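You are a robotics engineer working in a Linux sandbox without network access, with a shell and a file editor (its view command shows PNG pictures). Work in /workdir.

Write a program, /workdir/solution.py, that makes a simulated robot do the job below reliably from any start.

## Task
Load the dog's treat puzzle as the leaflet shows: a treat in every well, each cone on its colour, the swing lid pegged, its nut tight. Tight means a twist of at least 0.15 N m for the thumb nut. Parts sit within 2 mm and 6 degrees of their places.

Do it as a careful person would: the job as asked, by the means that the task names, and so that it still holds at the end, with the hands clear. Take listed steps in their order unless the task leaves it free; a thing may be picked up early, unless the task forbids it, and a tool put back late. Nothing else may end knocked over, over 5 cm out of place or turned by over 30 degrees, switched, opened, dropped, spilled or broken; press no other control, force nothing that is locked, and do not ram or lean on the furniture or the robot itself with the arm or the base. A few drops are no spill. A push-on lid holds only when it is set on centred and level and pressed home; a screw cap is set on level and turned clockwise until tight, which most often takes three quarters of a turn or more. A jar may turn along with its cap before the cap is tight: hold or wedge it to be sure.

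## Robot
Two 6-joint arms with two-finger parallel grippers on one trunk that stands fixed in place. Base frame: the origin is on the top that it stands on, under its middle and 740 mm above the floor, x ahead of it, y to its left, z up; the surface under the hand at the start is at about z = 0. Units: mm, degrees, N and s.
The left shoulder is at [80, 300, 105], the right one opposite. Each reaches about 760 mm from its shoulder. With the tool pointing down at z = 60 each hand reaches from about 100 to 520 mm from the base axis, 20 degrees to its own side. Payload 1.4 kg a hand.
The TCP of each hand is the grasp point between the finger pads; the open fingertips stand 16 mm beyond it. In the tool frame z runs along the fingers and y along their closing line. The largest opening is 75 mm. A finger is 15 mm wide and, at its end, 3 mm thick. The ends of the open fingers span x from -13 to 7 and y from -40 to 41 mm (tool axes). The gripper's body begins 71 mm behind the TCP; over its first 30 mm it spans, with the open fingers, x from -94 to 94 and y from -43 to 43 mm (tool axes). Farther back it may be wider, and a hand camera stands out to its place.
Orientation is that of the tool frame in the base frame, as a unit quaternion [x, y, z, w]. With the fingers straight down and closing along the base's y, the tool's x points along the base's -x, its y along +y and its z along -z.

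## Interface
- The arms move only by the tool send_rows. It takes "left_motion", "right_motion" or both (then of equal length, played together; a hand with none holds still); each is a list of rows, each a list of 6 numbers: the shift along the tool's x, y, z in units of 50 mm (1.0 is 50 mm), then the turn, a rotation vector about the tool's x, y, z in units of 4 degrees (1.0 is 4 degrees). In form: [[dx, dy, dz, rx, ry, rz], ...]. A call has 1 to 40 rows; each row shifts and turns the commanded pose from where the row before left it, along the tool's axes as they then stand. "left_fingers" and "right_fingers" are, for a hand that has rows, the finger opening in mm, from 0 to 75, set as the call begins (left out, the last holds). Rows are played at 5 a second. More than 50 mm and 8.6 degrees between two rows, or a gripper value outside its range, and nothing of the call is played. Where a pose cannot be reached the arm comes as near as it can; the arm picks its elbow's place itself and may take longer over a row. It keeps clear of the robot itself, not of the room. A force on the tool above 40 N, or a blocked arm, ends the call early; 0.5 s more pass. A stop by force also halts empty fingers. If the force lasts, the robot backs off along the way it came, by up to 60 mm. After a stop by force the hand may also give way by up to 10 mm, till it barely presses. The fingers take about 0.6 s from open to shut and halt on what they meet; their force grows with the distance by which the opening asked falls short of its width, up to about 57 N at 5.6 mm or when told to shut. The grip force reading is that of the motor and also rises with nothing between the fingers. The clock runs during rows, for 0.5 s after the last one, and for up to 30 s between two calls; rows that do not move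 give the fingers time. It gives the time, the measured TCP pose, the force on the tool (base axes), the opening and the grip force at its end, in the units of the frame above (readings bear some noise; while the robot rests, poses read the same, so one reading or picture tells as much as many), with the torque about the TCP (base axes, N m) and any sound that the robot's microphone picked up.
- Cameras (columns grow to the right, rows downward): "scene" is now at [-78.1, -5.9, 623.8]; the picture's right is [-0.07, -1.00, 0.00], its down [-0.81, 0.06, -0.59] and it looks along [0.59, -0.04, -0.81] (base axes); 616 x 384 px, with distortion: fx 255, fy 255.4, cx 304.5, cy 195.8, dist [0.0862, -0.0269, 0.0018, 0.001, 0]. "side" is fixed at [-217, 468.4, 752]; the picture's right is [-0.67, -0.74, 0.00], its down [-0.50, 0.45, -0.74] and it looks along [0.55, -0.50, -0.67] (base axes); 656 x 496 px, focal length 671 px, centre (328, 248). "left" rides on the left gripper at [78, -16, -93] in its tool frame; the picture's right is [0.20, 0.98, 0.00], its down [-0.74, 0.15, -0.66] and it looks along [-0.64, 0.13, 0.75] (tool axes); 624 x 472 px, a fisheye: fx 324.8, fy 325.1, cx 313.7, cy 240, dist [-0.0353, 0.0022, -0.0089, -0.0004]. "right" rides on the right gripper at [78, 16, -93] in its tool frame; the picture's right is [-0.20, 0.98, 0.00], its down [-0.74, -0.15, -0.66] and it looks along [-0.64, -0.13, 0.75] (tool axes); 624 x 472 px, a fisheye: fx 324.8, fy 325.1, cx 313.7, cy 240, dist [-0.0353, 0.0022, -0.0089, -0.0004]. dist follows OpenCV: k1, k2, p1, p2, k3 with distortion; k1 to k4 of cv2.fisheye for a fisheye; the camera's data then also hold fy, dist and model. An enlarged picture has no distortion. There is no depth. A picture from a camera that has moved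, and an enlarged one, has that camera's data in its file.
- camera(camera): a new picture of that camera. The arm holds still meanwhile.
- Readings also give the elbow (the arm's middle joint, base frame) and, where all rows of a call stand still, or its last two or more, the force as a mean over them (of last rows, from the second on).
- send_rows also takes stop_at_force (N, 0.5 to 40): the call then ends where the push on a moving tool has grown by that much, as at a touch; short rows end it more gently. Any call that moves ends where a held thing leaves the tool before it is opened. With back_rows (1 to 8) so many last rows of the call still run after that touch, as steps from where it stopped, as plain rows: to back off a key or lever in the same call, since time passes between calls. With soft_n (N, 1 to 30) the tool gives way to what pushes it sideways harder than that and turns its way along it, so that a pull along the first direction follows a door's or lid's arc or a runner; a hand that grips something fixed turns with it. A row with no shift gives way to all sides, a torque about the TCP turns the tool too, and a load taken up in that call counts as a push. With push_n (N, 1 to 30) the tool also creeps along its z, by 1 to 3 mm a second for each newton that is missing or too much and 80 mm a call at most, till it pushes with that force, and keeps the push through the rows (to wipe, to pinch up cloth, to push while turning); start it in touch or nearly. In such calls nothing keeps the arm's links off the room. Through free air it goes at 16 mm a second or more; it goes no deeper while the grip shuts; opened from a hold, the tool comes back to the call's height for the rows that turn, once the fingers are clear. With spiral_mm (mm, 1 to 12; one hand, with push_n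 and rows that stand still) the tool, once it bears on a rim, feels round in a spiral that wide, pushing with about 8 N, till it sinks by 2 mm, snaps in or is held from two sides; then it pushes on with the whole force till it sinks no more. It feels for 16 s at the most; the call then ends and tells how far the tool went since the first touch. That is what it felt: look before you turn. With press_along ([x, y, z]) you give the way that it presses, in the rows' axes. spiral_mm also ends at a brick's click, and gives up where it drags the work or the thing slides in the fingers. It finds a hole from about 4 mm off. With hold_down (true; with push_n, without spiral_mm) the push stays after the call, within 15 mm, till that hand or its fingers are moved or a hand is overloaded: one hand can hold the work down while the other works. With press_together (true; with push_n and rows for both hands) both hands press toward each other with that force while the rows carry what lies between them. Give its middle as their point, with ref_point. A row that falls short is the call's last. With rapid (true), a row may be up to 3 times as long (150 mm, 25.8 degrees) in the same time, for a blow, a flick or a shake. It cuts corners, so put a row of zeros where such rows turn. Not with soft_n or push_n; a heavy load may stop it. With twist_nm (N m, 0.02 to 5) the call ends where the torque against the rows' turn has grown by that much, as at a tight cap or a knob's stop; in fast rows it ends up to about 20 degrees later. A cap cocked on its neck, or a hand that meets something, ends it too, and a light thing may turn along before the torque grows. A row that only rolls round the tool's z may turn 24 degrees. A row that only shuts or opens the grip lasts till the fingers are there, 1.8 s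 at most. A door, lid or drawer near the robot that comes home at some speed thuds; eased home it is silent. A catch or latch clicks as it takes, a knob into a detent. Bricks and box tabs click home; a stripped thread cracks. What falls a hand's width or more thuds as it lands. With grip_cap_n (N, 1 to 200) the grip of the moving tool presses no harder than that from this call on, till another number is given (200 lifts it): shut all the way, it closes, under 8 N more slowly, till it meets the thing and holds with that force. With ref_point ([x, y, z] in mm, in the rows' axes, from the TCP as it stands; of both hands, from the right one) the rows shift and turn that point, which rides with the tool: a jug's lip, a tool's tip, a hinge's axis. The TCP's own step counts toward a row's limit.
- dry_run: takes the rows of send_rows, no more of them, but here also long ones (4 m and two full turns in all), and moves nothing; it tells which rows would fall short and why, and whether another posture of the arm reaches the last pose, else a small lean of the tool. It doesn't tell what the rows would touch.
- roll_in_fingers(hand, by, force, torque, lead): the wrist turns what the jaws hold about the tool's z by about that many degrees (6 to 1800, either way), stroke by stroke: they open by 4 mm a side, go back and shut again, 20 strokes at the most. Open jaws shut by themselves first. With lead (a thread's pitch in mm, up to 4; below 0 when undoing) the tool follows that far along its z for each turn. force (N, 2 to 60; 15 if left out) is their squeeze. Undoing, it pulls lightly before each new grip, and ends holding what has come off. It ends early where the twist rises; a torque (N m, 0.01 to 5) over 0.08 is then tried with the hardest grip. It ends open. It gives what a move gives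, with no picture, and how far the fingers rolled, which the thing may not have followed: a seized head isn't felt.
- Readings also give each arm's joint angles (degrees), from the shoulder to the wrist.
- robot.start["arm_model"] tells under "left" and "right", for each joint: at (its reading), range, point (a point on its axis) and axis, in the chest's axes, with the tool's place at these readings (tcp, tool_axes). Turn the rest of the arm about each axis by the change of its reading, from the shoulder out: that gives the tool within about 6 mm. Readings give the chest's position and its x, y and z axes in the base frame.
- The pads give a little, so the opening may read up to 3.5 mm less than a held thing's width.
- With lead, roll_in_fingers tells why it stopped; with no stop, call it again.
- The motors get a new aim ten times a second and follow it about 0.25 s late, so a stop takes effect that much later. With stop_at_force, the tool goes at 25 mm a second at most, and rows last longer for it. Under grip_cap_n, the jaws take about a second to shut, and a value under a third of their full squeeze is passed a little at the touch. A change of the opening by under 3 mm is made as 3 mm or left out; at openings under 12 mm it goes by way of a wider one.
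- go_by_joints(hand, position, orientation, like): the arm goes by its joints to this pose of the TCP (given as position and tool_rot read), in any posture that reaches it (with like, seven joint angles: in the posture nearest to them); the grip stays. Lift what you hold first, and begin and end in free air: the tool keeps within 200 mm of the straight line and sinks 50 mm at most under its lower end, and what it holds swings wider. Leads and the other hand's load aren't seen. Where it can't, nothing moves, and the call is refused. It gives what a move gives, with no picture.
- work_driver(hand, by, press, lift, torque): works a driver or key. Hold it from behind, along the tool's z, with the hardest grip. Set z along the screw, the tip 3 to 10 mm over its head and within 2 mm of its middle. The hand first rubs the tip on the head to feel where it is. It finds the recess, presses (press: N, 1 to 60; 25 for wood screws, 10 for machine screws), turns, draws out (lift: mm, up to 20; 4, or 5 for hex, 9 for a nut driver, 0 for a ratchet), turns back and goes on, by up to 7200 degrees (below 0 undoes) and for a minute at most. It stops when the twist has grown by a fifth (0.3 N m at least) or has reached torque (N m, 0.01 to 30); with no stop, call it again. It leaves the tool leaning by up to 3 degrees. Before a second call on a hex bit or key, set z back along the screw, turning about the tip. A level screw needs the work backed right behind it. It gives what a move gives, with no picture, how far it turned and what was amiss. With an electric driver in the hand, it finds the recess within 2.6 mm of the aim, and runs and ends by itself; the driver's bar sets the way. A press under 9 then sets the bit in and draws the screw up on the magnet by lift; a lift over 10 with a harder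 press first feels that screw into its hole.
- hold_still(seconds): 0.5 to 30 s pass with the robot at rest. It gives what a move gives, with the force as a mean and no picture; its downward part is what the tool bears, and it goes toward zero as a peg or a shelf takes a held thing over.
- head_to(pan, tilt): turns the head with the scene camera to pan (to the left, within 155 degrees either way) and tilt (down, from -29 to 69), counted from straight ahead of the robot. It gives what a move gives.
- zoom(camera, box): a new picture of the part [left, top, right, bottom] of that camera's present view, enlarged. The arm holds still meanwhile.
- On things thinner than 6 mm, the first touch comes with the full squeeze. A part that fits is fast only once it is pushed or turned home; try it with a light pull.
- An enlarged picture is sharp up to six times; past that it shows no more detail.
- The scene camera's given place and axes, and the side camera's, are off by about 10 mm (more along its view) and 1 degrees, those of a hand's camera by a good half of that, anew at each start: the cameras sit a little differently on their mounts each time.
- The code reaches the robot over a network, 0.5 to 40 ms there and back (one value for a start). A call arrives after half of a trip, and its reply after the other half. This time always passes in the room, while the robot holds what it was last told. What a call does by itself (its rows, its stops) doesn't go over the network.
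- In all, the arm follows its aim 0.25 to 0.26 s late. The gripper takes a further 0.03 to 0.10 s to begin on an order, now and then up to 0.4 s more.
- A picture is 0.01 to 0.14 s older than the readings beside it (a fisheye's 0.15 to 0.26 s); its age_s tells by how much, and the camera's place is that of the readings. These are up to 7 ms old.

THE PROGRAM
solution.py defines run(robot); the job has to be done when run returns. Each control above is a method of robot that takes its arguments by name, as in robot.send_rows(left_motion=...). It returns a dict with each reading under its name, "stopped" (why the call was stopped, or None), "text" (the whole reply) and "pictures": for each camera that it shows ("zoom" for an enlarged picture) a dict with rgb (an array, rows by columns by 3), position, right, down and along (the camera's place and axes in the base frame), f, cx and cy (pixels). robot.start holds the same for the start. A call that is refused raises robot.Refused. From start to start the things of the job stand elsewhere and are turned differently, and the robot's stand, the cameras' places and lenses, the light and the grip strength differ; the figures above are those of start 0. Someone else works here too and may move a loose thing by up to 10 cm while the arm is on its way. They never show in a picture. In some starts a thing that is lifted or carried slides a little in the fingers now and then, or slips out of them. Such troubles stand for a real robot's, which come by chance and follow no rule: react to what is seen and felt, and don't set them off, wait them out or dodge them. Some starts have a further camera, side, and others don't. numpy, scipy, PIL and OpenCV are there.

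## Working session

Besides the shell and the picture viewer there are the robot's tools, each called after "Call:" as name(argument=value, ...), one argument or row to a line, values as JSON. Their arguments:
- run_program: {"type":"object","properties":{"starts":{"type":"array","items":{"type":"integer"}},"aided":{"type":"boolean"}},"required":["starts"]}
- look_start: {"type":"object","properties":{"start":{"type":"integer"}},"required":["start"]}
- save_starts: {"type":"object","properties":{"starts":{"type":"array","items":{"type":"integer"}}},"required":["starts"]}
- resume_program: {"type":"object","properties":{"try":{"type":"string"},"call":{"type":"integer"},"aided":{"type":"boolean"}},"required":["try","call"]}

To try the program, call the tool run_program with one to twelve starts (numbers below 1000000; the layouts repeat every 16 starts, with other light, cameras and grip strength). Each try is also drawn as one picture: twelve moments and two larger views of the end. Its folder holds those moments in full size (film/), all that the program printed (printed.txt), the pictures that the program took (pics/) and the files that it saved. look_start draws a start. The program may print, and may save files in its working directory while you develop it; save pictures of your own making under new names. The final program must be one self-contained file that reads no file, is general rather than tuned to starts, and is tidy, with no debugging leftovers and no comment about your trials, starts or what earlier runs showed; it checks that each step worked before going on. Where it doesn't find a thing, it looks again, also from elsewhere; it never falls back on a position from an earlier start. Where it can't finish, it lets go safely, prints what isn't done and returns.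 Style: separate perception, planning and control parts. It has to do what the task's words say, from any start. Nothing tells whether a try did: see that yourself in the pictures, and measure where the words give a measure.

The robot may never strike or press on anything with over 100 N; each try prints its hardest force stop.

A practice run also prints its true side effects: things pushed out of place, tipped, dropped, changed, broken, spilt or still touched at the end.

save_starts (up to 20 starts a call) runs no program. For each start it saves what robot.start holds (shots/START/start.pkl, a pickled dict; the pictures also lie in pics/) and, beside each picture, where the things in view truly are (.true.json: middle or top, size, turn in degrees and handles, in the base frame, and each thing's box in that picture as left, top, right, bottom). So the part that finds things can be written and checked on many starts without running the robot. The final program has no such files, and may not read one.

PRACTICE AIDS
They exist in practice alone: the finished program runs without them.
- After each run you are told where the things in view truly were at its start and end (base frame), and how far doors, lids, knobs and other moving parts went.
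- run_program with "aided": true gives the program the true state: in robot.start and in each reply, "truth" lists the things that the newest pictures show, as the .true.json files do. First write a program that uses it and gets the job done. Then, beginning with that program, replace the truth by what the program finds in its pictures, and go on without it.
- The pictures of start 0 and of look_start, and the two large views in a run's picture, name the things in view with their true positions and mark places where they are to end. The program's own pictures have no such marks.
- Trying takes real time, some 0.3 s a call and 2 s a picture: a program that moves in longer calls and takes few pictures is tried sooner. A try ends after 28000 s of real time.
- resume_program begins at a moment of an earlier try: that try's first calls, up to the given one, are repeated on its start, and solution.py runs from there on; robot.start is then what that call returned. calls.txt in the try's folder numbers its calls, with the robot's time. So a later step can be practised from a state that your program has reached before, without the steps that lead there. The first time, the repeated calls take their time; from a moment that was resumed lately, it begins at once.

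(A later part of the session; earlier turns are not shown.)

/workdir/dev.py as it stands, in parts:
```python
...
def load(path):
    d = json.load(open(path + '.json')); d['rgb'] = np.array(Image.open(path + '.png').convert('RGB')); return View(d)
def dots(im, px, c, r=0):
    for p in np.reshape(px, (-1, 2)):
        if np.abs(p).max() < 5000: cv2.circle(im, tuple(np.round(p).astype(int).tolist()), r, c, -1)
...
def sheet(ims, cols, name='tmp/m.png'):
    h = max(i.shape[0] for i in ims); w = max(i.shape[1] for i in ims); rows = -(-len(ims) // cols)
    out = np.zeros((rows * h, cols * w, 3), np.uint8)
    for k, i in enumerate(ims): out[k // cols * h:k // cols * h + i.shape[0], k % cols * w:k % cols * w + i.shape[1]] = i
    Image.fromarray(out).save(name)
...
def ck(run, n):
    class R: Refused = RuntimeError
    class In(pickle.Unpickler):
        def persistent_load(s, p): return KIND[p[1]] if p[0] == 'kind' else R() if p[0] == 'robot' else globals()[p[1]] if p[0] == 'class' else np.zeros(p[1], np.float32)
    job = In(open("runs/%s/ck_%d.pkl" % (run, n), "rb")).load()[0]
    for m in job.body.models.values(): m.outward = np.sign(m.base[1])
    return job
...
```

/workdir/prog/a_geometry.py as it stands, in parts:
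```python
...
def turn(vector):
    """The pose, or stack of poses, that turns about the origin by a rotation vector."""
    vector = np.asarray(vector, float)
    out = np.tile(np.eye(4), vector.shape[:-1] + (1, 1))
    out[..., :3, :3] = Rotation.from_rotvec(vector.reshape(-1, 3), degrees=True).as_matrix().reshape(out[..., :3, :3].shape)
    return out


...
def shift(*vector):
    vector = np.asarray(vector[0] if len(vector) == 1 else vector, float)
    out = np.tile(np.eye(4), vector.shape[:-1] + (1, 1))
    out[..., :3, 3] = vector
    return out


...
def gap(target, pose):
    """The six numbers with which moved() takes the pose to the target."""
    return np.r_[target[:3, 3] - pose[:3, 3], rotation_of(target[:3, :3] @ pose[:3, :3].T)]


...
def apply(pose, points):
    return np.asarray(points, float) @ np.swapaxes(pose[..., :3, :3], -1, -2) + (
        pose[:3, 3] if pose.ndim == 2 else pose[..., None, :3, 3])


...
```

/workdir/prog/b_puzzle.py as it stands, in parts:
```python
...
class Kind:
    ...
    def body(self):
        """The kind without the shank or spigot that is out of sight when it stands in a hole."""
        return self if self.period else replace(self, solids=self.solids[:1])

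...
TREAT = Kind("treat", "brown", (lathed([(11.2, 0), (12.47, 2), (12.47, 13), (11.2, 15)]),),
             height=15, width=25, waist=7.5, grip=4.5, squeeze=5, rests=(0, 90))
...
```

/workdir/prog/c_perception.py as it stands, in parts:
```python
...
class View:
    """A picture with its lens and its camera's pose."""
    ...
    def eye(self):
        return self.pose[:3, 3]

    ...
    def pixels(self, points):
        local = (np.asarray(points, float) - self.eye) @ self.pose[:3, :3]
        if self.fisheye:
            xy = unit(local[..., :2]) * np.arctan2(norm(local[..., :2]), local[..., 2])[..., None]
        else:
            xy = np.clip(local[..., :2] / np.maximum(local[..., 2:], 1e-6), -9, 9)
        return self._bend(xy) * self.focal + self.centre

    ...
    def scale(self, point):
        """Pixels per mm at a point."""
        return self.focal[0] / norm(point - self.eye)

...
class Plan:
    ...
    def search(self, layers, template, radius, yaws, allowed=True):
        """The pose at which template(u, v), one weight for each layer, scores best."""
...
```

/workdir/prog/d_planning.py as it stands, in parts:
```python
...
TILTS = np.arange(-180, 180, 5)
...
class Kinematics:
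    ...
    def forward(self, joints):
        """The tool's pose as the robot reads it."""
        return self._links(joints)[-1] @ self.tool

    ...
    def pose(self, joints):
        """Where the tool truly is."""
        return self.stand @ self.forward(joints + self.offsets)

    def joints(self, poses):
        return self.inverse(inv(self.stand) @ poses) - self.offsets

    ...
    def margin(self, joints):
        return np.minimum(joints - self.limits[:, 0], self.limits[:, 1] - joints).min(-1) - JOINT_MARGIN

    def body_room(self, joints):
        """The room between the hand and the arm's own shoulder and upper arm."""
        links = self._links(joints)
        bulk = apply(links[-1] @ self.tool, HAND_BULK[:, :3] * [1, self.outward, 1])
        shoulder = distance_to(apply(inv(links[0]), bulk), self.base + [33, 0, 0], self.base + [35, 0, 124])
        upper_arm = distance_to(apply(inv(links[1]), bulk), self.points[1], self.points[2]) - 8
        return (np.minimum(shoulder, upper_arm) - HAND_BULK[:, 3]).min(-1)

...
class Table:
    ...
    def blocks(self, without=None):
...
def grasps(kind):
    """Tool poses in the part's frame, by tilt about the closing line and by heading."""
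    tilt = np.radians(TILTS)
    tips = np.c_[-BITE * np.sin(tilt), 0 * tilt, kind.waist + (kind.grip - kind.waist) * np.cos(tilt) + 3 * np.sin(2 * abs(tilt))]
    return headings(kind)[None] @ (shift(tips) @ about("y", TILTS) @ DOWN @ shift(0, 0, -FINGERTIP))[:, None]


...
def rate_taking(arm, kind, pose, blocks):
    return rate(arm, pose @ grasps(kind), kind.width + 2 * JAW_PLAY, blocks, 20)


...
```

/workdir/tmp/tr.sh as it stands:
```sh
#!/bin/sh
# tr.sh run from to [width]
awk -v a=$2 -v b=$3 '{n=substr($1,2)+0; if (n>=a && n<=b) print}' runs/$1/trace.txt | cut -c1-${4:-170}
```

View /workdir/tmp/m.png

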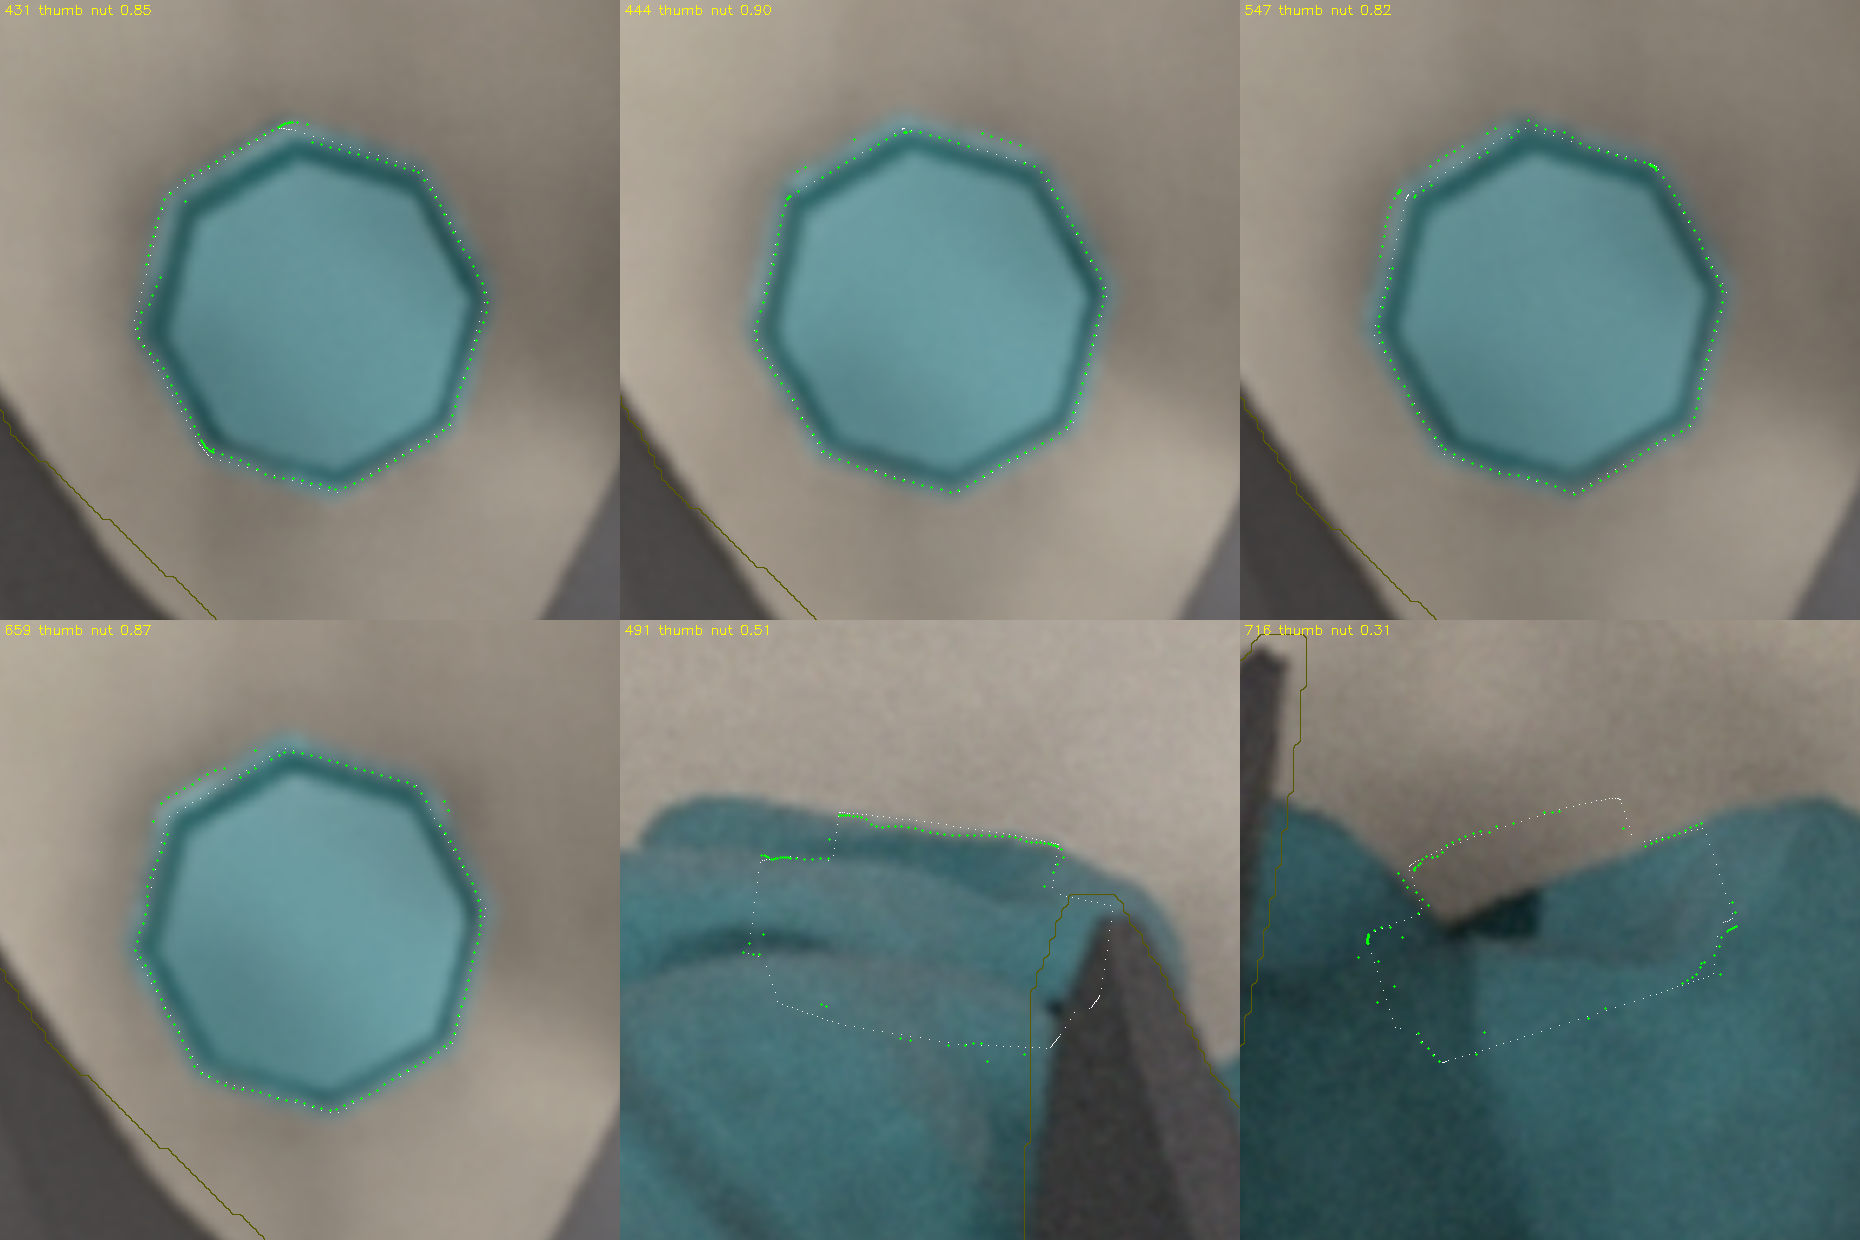

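```bash
cd /workdir && tmp/tr.sh 035_start56 196 250 420 | grep -v "locate_board\|settle" | cut -c1-420 | head -42
```

```text
[198 302s] locate_held treat q=0.99/59/1 [-0.1  0.2 -0.2  0.  -0.2 -0. ]
[204 307s] well_is_filled 0.49 0.000 off [-1.8 -0.8]
[204 307s] inspect True
[204 307s] plan_move ==== left treat from [  8.2 225.6   0. ] to (-48.0, 36.0) cost 18.2
[205 307s] dry_run | left hand would fall short: row 24, 25, 26 (row 24: the arm would meet the robot's body; short by 19.0 mm and 8.0 degrees; no clear posture reaches the last pose from here)
[206 307s] dry_run | left hand would fall short: row 23, 24 (row 23: the arm would meet the robot's body; short by 13.0 mm and 5.0 degrees; no clear posture reaches the last pose from here)
[207 307s] dry_run | left hand would fall short: row 25, 26, 27 (row 25: the arm would meet the robot's body; short by 17.0 mm and 7.0 degrees; no clear posture reaches the last pose from here)
[208 307s] dry_run | left hand would fall short: row 22, 23, 24, 25 (row 22: the arm would meet the robot's body; short by 4.0 mm and 2.0 degrees; no clear posture reaches the last pose from here)
[209 307s] dry_run | left hand would fall short: row 24, 25, 26, 27 (row 24: the arm would meet the robot's body; short by 3.0 mm and 1.0 degrees; no clear posture reaches the last pose from here)
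[210 307s] dry_run | left hand would fall short: row 24 (row 24: the arm would meet the robot's body; short by 11.0 mm and 0.0 degrees; no clear posture reaches the last pose from here)
[211 307s] dry_run | left hand would fall short: row 23, 24, 25 (row 23: the arm would meet the robot's body; short by 15.0 mm and 7.0 degrees; no clear posture reaches the last pose from here)
[212 307s] dry_run | left hand would fall short: row 24, 25, 26 (row 24: the arm would meet the robot's body; short by 14.0 mm and 7.0 degrees; no clear posture reaches the last pose from here)
[213 307s] dry_run | left hand would fall short: row 22, 23, 24 (row 22: the arm would meet the robot's body; short by 14.0 mm and 6.0 degrees; no clear posture reaches the last pose from here)
[214 307s] dry_run | left hand would fall short: row 25 (row 25: the arm would meet the robot's body; short by 5.0 mm and 0.0 degrees; no clear posture reaches the last pose from here)
[215 307s] dry_run | left hand would fall short: row 25, 26, 27 (row 25: the arm would meet the robot's body; short by 19.0 mm and 8.0 degrees; no clear posture reaches the last pose from here)
[216 307s] dry_run | left hand would fall short: row 22, 23, 24, 25 (row 22: the arm would meet the robot's body; short by 19.0 mm and 9.0 degrees; no clear posture reaches the last pose from here)
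[217 307s] dry_run | left hand would fall short: row 22, 23, 24 (row 22: the arm would meet the robot's body; short by 6.0 mm and 3.0 degrees; no clear posture reaches the last pose from here)
[218 307s] dry_run | left hand would fall short: row 21, 22, 23, 24 (row 21: the arm would meet the robot's body; short by 3.0 mm and 2.0 degrees; no clear posture reaches the last pose from here)
[219 307s] dry_run | left hand would fall short: row 25, 26, 27 (row 25: the arm would meet the robot's body; short by 20.0 mm and 8.0 degrees; no clear posture reaches the last pose from here)
[220 307s] dry_run | left hand would fall short: row 23, 24, 25, 26 (row 23: the arm would meet the robot's body; short by 3.0 mm and 1.0 degrees; no clear posture reaches the last pose from here)
[220 307s] SETBACK the left arm has no way to take the treat
[232 322s] survey swing lid(364,-351|0.0) peg(258,-372|0.0) peg(259,-434|0.0) thumb nut(204,-332|0.0) treat(8,226|0.0) spacer(293,-272|0.0) green cone(246,151|0.0) red cone(412,-617|3.9) yellow cone(354,202|0.0) thumb nut(207,465|2.5|L89) red cone(383,309|0.0)
[232 322s] plan_move ==== left treat from [  8.2 225.6   0. ] to (-48.0, 36.0) cost 22.5
[233 322s] dry_run | left hand would fall short: row 23, 24, 25 (row 23: the arm would meet the robot's body; short by 13.0 mm and 6.0 degrees; no clear posture reaches the last pose from here)
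[234 322s] dry_run | left hand would fall short: row 20, 21, 22, 23 (row 20: the arm would meet the robot's body; short by 5.0 mm and 2.0 degrees; no clear posture reaches the last pose from here)
[235 322s] dry_run | left hand would fall short: row 20, 21, 22 (row 20: the arm would meet the robot's body; short by 14.0 mm and 6.0 degrees; no clear posture reaches the last pose from here)
[236 322s] dry_run | left hand would fall short: row 27 (row 27: the arm would meet the robot's body; short by 14.0 mm and 0.0 degrees; no clear posture reaches the last pose from here)
[237 322s] dry_run | left hand would fall short: row 21, 22, 23, 24 (row 21: the arm would meet the robot's body; short by 3.0 mm and 1.0 degrees; no clear posture reaches the last pose from here)
[238 322s] dry_run | left hand would fall short: row 28 (row 28: the arm would meet the robot's body; short by 10.0 mm and 0.0 degrees; no clear posture reaches the last pose from here)
[239 322s] dry_run | left hand would fall short: row 22, 23, 24, 25 (row 22: the arm would meet the robot's body; short by 5.0 mm and 2.0 degrees; no clear posture reaches the last pose from here)
[240 322s] dry_run | left hand would fall short: row 21, 22, 23 (row 21: the arm would meet the robot's body; short by 18.0 mm and 8.0 degrees; no clear posture reaches the last pose from here)
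[241 322s] dry_run | left hand would fall short: row 19, 20, 21, 22 (row 19: the arm would meet the robot's body; short by 6.0 mm and 2.0 degrees; no clear posture reaches the last pose from here)
[242 322s] dry_run | left hand would fall short: row 25, 26, 27 (row 25: the arm would meet the robot's body; short by 10.0 mm and 5.0 degrees; no clear posture reaches the last pose from here)
[243 322s] dry_run | left hand would fall short: row 29 (row 29: the arm would meet the robot's body; short by 4.0 mm and 0.0 degrees; no clear posture reaches the last pose from here; it does with the tool turned by [26.0, -9.0, 13.0] degrees about the base axes)
[244 322s] dry_run | left hand would fall short: row 22, 23, 24, 25 (row 22: the arm would meet the robot's body; short by 20.0 mm and 10.0 degrees; no clear posture reaches the last pose from here)
[245 322s] dry_run | left hand would fall short: row 20, 21, 22 (row 20: the arm would meet the robot's body; short by 20.0 mm and 8.0 degrees; no clear posture reaches the last pose from here)
[246 322s] dry_run | left hand would fall short: row 27, 28 (row 27: the arm would meet the robot's body; short by 11.0 mm and 5.0 degrees; no clear posture reaches the last pose from here)
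[247 322s] dry_run | left hand would fall short: row 24, 25, 26, 27 (row 24: the arm would meet the robot's body; short by 3.0 mm and 1.0 degrees; no clear posture reaches the last pose from here)
[247 322s] SETBACK the left arm has no way to take the treat
```

```bash
cd /workdir && tmp/tr.sh 035_start63 415 445 300 | grep -v "locate_board\|settle\|every row" ; echo; tmp/tr.sh 035_start58 196 300 330 | grep -v "locate_board\|settle\|every row" | cut -c1-330| head -50
```

```text
[417 624s] locate_placed spacer q=0.81/97/1 [ 0.2 -0.  -0.   0.  -0.  -0. ]
[417 624s] inspect True
[417 624s] plan_move ==== right thumb nut from [ 169.7 -220.1    0. ] to (0.0, 36.0) cost 2.0
[420 627s] locate_resting thumb nut q=0.98/128/1 [ 0.1 -0.9  0.7  0.  -0.  -0.6] at [ 170.2 -219.3    0.7] lean 0
[426 636s] locate_resting thumb nut NONE q=0.09/9/6  at False lean False
[426 636s] SETBACK the thumb nut is not where it was seen
[438 646s] survey thumb nut(132,-167|0.0) thumb nut(255,516|1.3) spacer(424,-561|3.6) green cone(448,206|0.0) red cone(424,384|0.0) yellow cone(423,298|0.0)
[438 646s] plan_move ==== right thumb nut from [ 132.3 -167.4    0. ] to (0.0, 36.0) cost 0.1
[441 652s] locate_resting thumb nut q=0.96/126/1 [-0.9 -0.   0.6 -0.  -0.   0. ] at [ 131.6 -166.1    0.6] lean 0

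[199 310s] well_is_filled 0.49 0.000 off [-0.5  1.7]
[199 310s] inspect True
[199 310s] plan_move ==== left treat from [490.5 410.    0. ] to (-48.0, 36.0) cost 2.5
[202 315s] locate_resting treat q=0.94/103/1 [-0.6 -0.3  0.5  0.   0.  -0. ] at [489.  412.7   0.5] lean 0
[207 321s] locate_resting treat q=0.90/99/2 [-0.3 -1.1  0.  -0.  -0.   0. ] at [488.7 411.6   0.5] lean 0
[209 324s] lower left 1.7 [-0.8  0. ]
[210 327s] grip width 23.4 hold [ 2.   0.  22.6] tilt 5 q [-14.  49.  58.  70.  92.   1.]
[212 330s] SETBACK the left arm has no way to bring the treat to its place
[214 331s] SETBACK the left arm has no way to bring the treat to its place
[214 331s] SETBACK the left arm has no way to bring the treat to its place
[215 331s] locate_held treat q=1.00/66/1 [-0.6  0.  -0.2  0.1 -0.8 -0. ]
[222 348s] lower left 1.1 [0.3 0.4]
[235 358s] survey swing lid(419,-215|0.0) thumb nut(115,-123|0.0) treat(111,2|0.0) peg(311,-225|0.0) peg(305,-286|0.0) spacer(484,-616|3.9) spacer(356,-129|0.0) red cone(448,475|0.0) yellow cone(343,284|0.0) green cone(429,271|0.0)
[235 358s] plan_move ==== right treat from [110.7   2.3   0. ] to (-48.0, 36.0) cost 0.7
[238 366s] locate_resting treat q=1.00/110/1 [-0.1 -0.2  0.5 -0.   0.   0. ] at [109.1   2.9   0.5] lean 0
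[243 372s] locate_resting treat q=0.93/103/1 [ 0.4  0.6 -0.4  0.   0.  -0. ] at [109.4   3.5   0.1] lean 0
[245 375s] lower left -0.1 [0.9 0.8]
[246 377s] grip width 23.4 hold [-0.8 -0.  20.4] tilt 0 q [ 82.  20. 103.  54.  87.  -2.]
[251 383s] locate_held treat q=0.94/57/1 [-0.5 -0.1 -0.8 -0.1 -0.7 -0. ]
[256 389s] locate_held treat q=0.95/54/1 [-0.1  0.2  0.1 -0.  -0.5 -0. ]
[259 393s] locate_held treat q=0.96/54/1 [-0.1 -0.  -0.  -0.  -0.3 -0. ]
[265 397s] well_is_filled 0.49 0.000 off [ 0.5 -1.4]
[265 397s] inspect True
[265 397s] plan_move ==== right swing lid from [ 418.7 -214.8    4. ] to (0.0, 36.0) cost 1.9
[268 400s] locate_resting swing lid q=0.98/244/1 [ 1.4 -1.6  0.7 -0.  -0.   0. ] at [ 420.  -216.4    4.7] lean 0
[273 406s] locate_resting swing lid q=1.00/255/1 [ 0.7  1.   0.3 -0.1  0.   0.1] at [ 420.7 -215.4    5. ] lean 0
[275 409s] lower left 1.8 [-0.7 -0.5]
[276 411s] grip width 44.8 hold [ 1.5  0.  20.8] tilt 5 q [ 17.  26.  95.  56.  84. -62.]
[278 414s] send_rows | right joints allow a turn about the tool's z of: [190.0, -50.0] stopped in row 4 (right hand): the held thing left the tool; the commanded pose is now the measured one
[278 414s] SETBACK the right arm was stopped: stopped in row 4 (right hand): the held thing left the tool; the commanded pose is now the measured one
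[288 421s] survey swing lid(422,-214|0.0) thumb nut(115,-123|0.0) peg(311,-225|0.0) peg(305,-286|0.0) spacer(486,-612|4.2) spacer(356,-129|0.0) red cone(447,475|0.0) yellow cone(343,284|0.0) green cone(429,271|0.0)
[288 421s] plan_move ==== right swing lid from [ 422.3 -214.3    4. ] to (0.0, 36.0) cost 1.9
[291 428s] locate_resting swing lid q=0.97/244/1 [ 1.   0.1  0.5 -0.1 -0.   0.1] at [ 423.4 -214.2    4.5] lean 0
[296 434s] locate_resting swing lid q=1.00/257/1 [ 0.9 -0.4  0.5 -0.1  0.  -0.2] at [ 424.3 -214.6    5.1] lean 0
[298 436s] lower left 1.9 [-1.4 -1.1]
[299 438s] grip width 44.8 hold [ 2.2  0.  20.8] tilt 5 q [ 17.  27.  93.  57.  84. -61.]
```

```bash
cd /workdir && cat exp/e18.py; cat runs/034_start40/printed.txt | cut -c1-200 | head -70
```

```text
def _run(robot):
    job = Job(robot); T = job.table; T.leaflet = shift(900, 0, 0); job.body.face_table(); job.body.park(); out = []
    raw = robot._r
    T.walls = lambda: [post([0, 0, 0], 28, 200)]
    tools = shift(9, 224, 0) @ grasps(TREAT)
    for side, arm in job.body.arms.items():
        m = arm.model; J = m.joints(tools)
        for i, k in np.ndindex(J.shape[:2]):
            if abs(TILTS[i]) > 65 or m.margin(J[i, k]) < -5 or m.body_room(J[i, k]) < -12: continue
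            if side == 'right' and (TILTS[i] % 10 or k % 2): continue
            route = arm._route(tools[i, k])
            way = np.vstack([route[::-1 - len(route) // 30][::-1], arm._slope(m.pose(route[-1]), tools[i, k])[:-1], J[i, k]])
            try: t = raw.dry_run(**{side + '_motion': arm._rows(way).tolist()})['text']
            except robot.Refused as e: t = 'REFUSED %s' % e
            out.append((side, i, k, way, t))
    _pk.dump(out, open('dry.pkl', 'wb'))
```

```bash
cd /workdir && export PYTHONPATH=.:$PYTHONPATH; cat > tmp/u2.py <<'E'
exec(open('dev.py').read())
job=ck('035_start56',204); T=job.table; m=job.body.models['left']
th=[t for t in T.loose if t.kind is TREAT][0]
print(th.pose[:3,3], T.feet, m.offsets, gap(m.stand,np.eye(4)), m.limits)
c=rate_taking(m,TREAT,th.pose,T.blocks(th)); G=th.pose@grasps(TREAT)
for i in np.argsort(c.ravel())[:30]:
    a,b=np.unravel_index(i,c.shape); j=m.joints(G[a,b]); z=G[a,b][:3,2]
    if np.isfinite(c[a,b]): print(TILTS[a],b*15,'az',round(np.degrees(np.arctan2(-z[1],-z[0]))),round(c[a,b],1),j.round(),m.body_room(j).round(1),m.margin(j).round(1), m.forward(j)[:3,3])
E
python3 tmp/u2.py
```

```text
[  8.23 225.57   0.  ] [array([ 55.44, 300.41,  -5.39]), array([  66.25, -300.38,   -7.86])] [ 0.14  0.86 -0.77 -0.59  2.17 -0.77] [-5.39  0.58 -6.45  0.01 -0.97 -0.16] [[-148.  173.]
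 [ -88.  118.]
 [  20.  175.]
 [ -88.   88.]
 [   2.  178.]
 [-118.  118.]]
35 210 az -87 11.6 [100.   9. 136.  70.  79.  11.] 15.7 10.1 [  8.11 224.5   30.72]
35 225 az -72 12.9 [ 90.   7. 138.  69.  76.  16.] 10.7 11.1 [  8.92 223.47  30.91]
35 195 az -102 13.6 [109.  10. 134.  71.  83.   6.] 8.2 9.3 [  7.56 225.81  30.44]
40 225 az -72 13.7 [ 89.  13. 136.  70.  76.  14.] 15.3 9.6 [  9.09 222.35  30.78]
40 195 az -102 14.7 [108.  16. 132.  73.  82.   6.] 11.9 7.5 [  7.29 224.82  30.33]
30 180 az -117 15.3 [118.   5. 135.  69.  86.   2.] -4.3 10.9 [  7.81 228.19  29.99]
35 180 az -117 15.6 [118.  11. 133.  71.  86.   2.] 0.8 9.0 [  7.37 227.33  30.09]
30 195 az -102 15.7 [109.   5. 136.  69.  83.   7.] 4.3 11.1 [  7.84 226.81  30.35]
40 180 az -117 16.4 [118.  16. 131.  73.  86.   1.] 5.6 7.1 [  6.92 226.47  30.  ]
35 240 az -57 16.7 [ 80.   4. 141.  68.  73.  20.] -3.8 12.4 [  9.88 222.76  31.02]
35 165 az -132 17.4 [127.  11. 133.  71.  90.  -3.] -5.9 9.1 [  7.59 228.95  29.67]
40 240 az -57 17.5 [ 79.  10. 139.  69.  72.  18.] 0.6 11.2 [ 10.3  221.67  30.88]
40 165 az -132 18.0 [127.  16. 131.  73.  90.  -3.] -0.5 7.2 [  7.02 228.26  29.6 ]
40 150 az -147 19.4 [137.  15. 132.  72.  93.  -7.] -5.7 7.8 [  7.61 230.05  29.12]
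40 210 az -87 22.7 [ 99.  15. 133.  72.  79.  10.] 18.1 8.3 [  8.05 223.41  30.59]
30 225 az -72 24.8 [ 91.   2. 140.  67.  77.  18.] 5.8 12.5 [  8.75 224.6   30.83]
```

```bash
cd /workdir && export PYTHONPATH=.:$PYTHONPATH; cat > tmp/u3.py <<'E'
exec(open('dev.py').read())
import re
job=ck('035_start56',204); m=job.body.models['left']
D=pickle.load(open('runs/034_start40/dry.pkl','rb'))
rows={}
for side,i,k,way,t in D:
    if side!='left': continue
    z=m.forward(way[-1])[:3,2]; az=round(np.degrees(np.arctan2(-z[1],-z[0])))
    mm=re.search(r'row ([\d, ]+) \(row \d+: (.*?); short by ([\d.]+) mm and ([\d.]+)',t)
    s='ok' if 'short' not in t else '%s/%d:%s%s'%(mm.group(1).split(',')[0],len(way),mm.group(2)[-4:],mm.group(3)) if mm else t[:30]
    print(TILTS[i],az,way[-1].round(),m.body_room(way[-1]).round(),m.margin(way[-1]).round(),s) if 'ok' in s or abs(TILTS[i]) in(35,45) else 0
E
python3 tmp/u3.py
```

```text
35 165 [168.   5. 142.  65. 105. -23.] -4.0 -3.0 31/31:body13.0
35 -180 [158.   8. 138.  66. 102. -18.] -7.0 7.0 30/30:body18.0
35 -165 [149.  11. 135.  68.  99. -13.] -7.0 12.0 29/29:body14.0
35 -150 [140.  13. 133.  69.  96.  -9.] -5.0 11.0 28/28:body6.0
35 -135 [131.  14. 132.  69.  93.  -4.] -1.0 11.0 ok
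35 -120 [122.  14. 132.  69.  89.   1.] 5.0 11.0 23/26:body5.0
35 -105 [113.  13. 133.  69.  86.   6.] 11.0 11.0 22/25:body10.0
35 -90 [103.  12. 134.  68.  82.  11.] 18.0 12.0 20/23:body14.0
35 -75 [ 94.  10. 137.  67.  79.  16.] 21.0 13.0 19/22:body16.0
35 -60 [ 85.   7. 140.  65.  76.  21.] 5.0 15.0 19/22:body17.0
35 -45 [ 75.   3. 144.  64.  73.  25.] -11.0 16.0 18/21:body14.0
40 -165 [149.  16. 133.  69. 100. -12.] -2.0 11.0 ok
40 -150 [140.  18. 131.  71.  96.  -8.] 1.0 9.0 ok
40 -135 [131.  19. 130.  71.  93.  -3.] 5.0 9.0 ok
45 165 [170.  17. 138.  67. 107. -18.] -3.0 -5.0 19/31:body18.0
45 -180 [160.  20. 134.  69. 104. -15.] -1.0 5.0 22/33:body32.0
45 -165 [150.  22. 131.  71. 101. -11.] 2.0 9.0 ok
45 -150 [140.  23. 129.  73.  97.  -7.] 5.0 7.0 ok
45 -135 [131.  24. 127.  73.  93.  -3.] 10.0 7.0 ok
45 -120 [121.  25. 127.  74.  89.   1.] 14.0 6.0 23/26:body3.0
45 -105 [112.  24. 128.  73.  85.   5.] 19.0 7.0 22/25:body15.0
45 -90 [102.  23. 130.  72.  81.   9.] 24.0 8.0 20/23:body15.0
45 -75 [ 93.  21. 132.  70.  78.  13.] 28.0 10.0 19/22:body6.0
45 -60 [ 83.  18. 136.  68.  74.  16.] 13.0 12.0 19/22:body17.0
45 -45 [ 72.  15. 141.  66.  71.  20.] -3.0 14.0 18/21:body17.0
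50 -150 [141.  29. 126.  75.  97.  -6.] 10.0 5.0 ok
55 -150 [141.  34. 124.  77.  97.  -5.] 14.0 3.0 ok
60 -165 [151.  38. 124.  77. 102.  -7.] 13.0 3.0 ok
60 -150 [141.  39. 122.  79.  98.  -4.] 17.0 1.0 ok
65 -165 [151.  43. 122.  79. 102.  -6.] 16.0 1.0 ok
65 -150 [141.  44. 120.  81.  98.  -4.] 20.0 -1.0 ok
```

View /workdir/runs/035_start56/film.png

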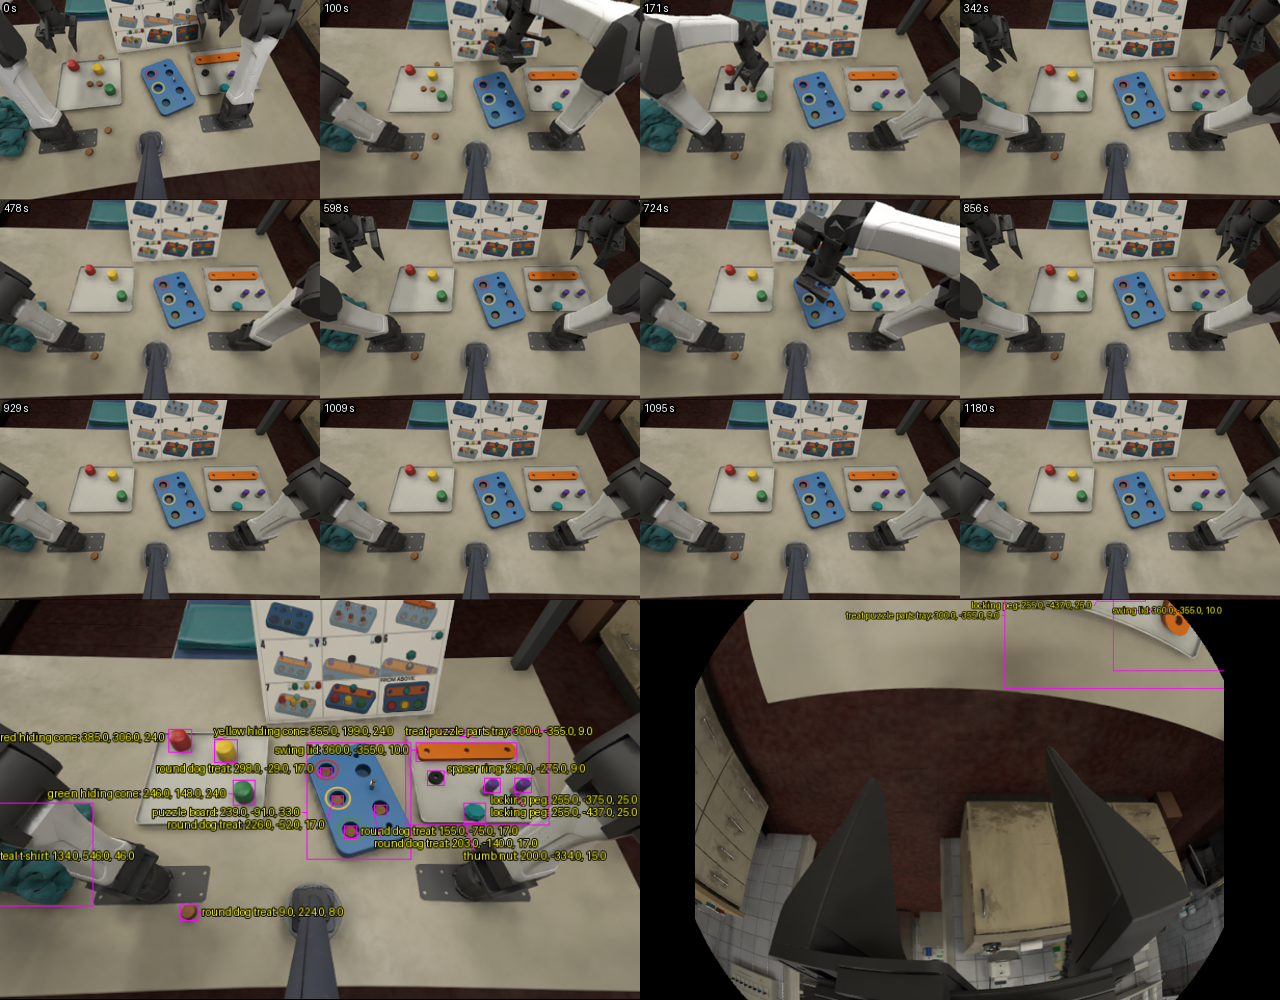

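```bash
cd /workdir && ls runs/035_start56/film runs/035_start61/film | head -30; python3 - <<'E'
from PIL import Image
import glob
a=Image.open('start0/pics/000_side.png'); print(a.size)
f=sorted(glob.glob('runs/035_start56/film/*'))
b=Image.open(f[6]); print(b.size); c=Image.open(f[2])
W=Image.new('RGB',(1900,1000))
W.paste(a.resize((1000,756),Image.LANCZOS),(0,0)); W.paste(b.crop((b.width*3//8,0,b.width*7//8,b.height*5//8)).resize((800,625),Image.LANCZOS),(1020,0))
W.save('tmp/m.png')
E
```

```text
runs/035_start56/film:
00_0s.png
01_100s.png
02_171s.png
03_342s.png
04_478s.png
05_598s.png
06_724s.png
07_856s.png
08_929s.png
09_1009s.png
10_1095s.png
11_1180s.png

runs/035_start61/film:
00_0s.png
01_75s.png
02_126s.png
03_210s.png
04_329s.png
05_569s.png
06_675s.png
07_778s.png
08_858s.png
09_1132s.png
10_1328s.png
11_1524s.png
(656, 496)
(640, 400)
```

View /workdir/tmp/m.png

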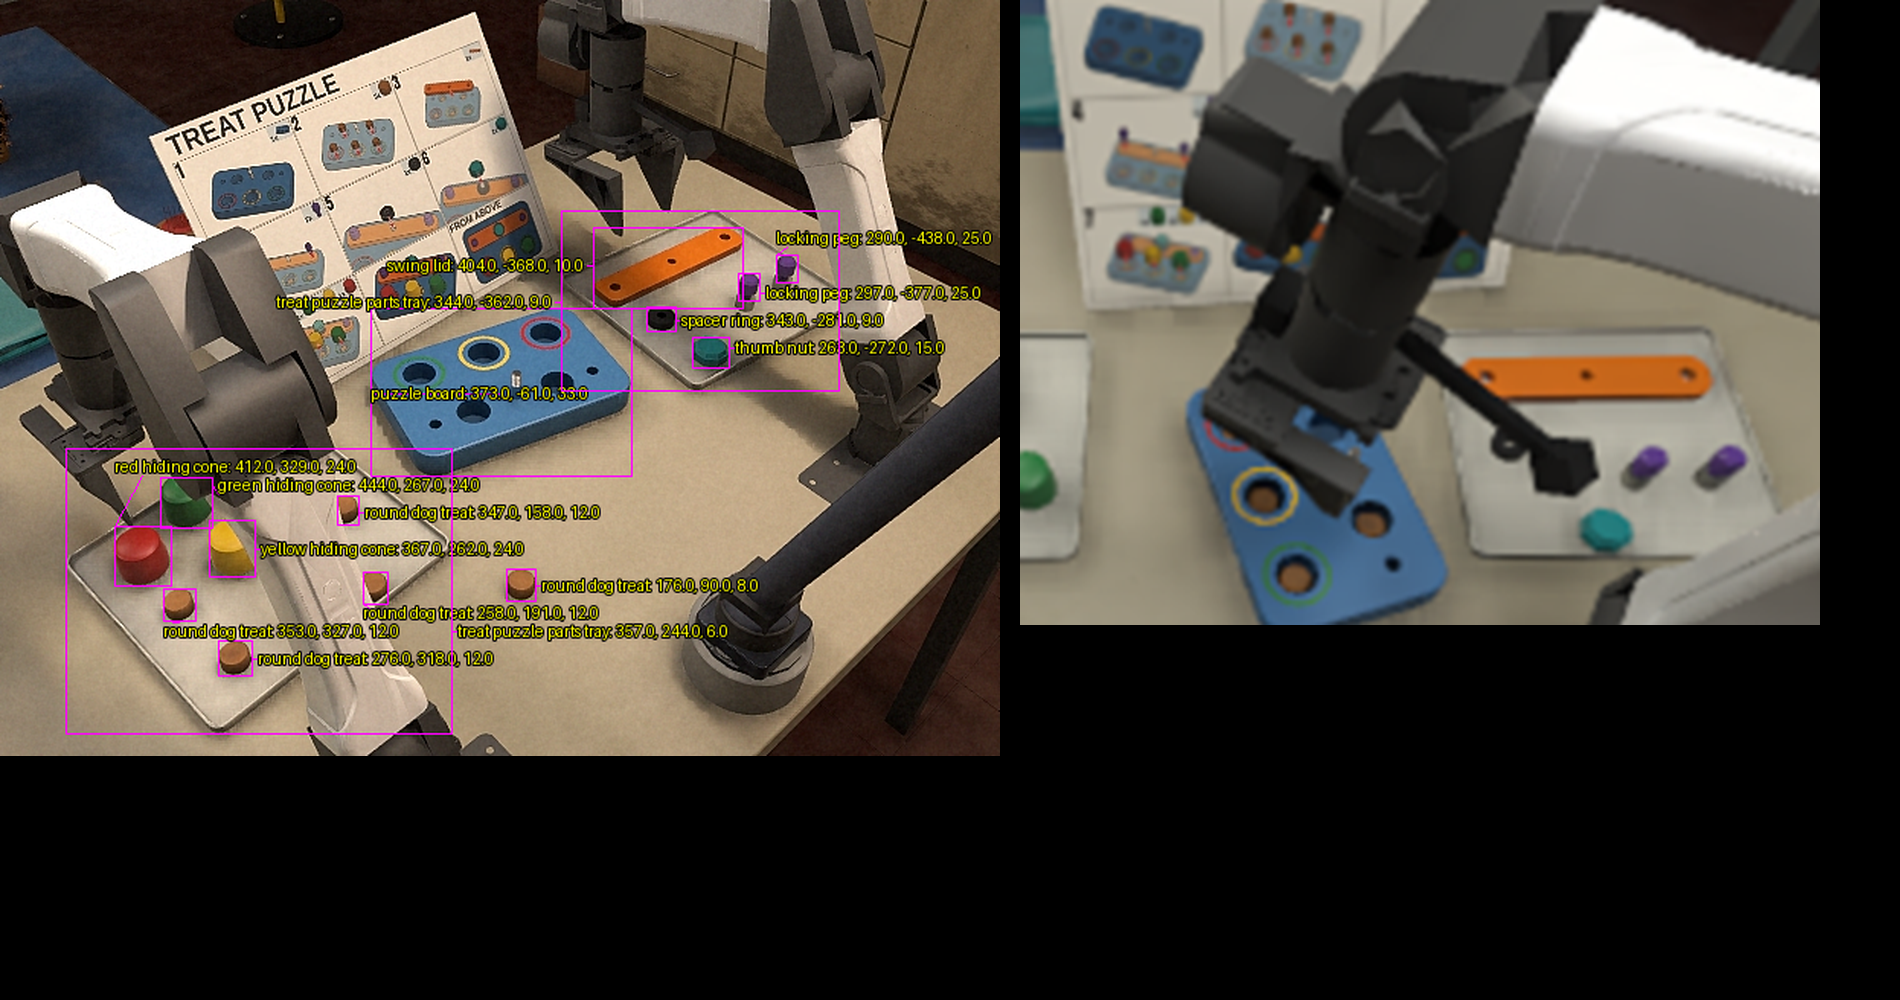

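```bash
cd /workdir && export PYTHONPATH=.:$PYTHONPATH; cat > tmp/u4.py <<'E'
exec(open('dev.py').read())
ims=[]
for s,cam in ((0,'side'),(0,'scene'),(3,'scene')):
    S=pickle.load(open('shots/%d/start.pkl'%s,'rb'))
    if cam not in S['pictures']: continue
    v=View(S['pictures'][cam])
    for side in ('left','right'):
        P=shift(S[side+'_position'])@turn(Rotation.from_quat(S[side+'_tool_rot']).as_rotvec(degrees=True))
        c=v.pixels(apply(P,[0,0,-70])); h=130*v.scale(P[:3,3])*1.25; size=620; k=size/(2*h)
        im=cv2.warpAffine(np.uint8(255*(v.image/255)**.55),np.float32([[k,0,size/2-k*c[0]],[0,k,size/2-k*c[1]]]),(size,size),flags=cv2.INTER_CUBIC)
        f=lambda p:(v.pixels(apply(P,np.array(p,float)))-c)*k+size/2
        t=np.linspace(0,1,30)[:,None]
        dots(im,f([0,0,-71]+t*[94,0,0]),(255,0,0),1); dots(im,f([0,0,-71]-t*[94,0,0]),(255,150,150),1); dots(im,f([0,0,-71]+t*[0,94,0]),(0,255,0),1); dots(im,f([0,0,-71]-t*[0,94,0]),(150,255,150),1)
        dots(im,f([[0,38,16],[0,-38,16],[78,-16 if side=='left' else 16,-93]]),(255,255,0),3)
        ims.append(im)
sheet(ims,3)
E
python3 tmp/u4.py
```

```text
(no output)
```

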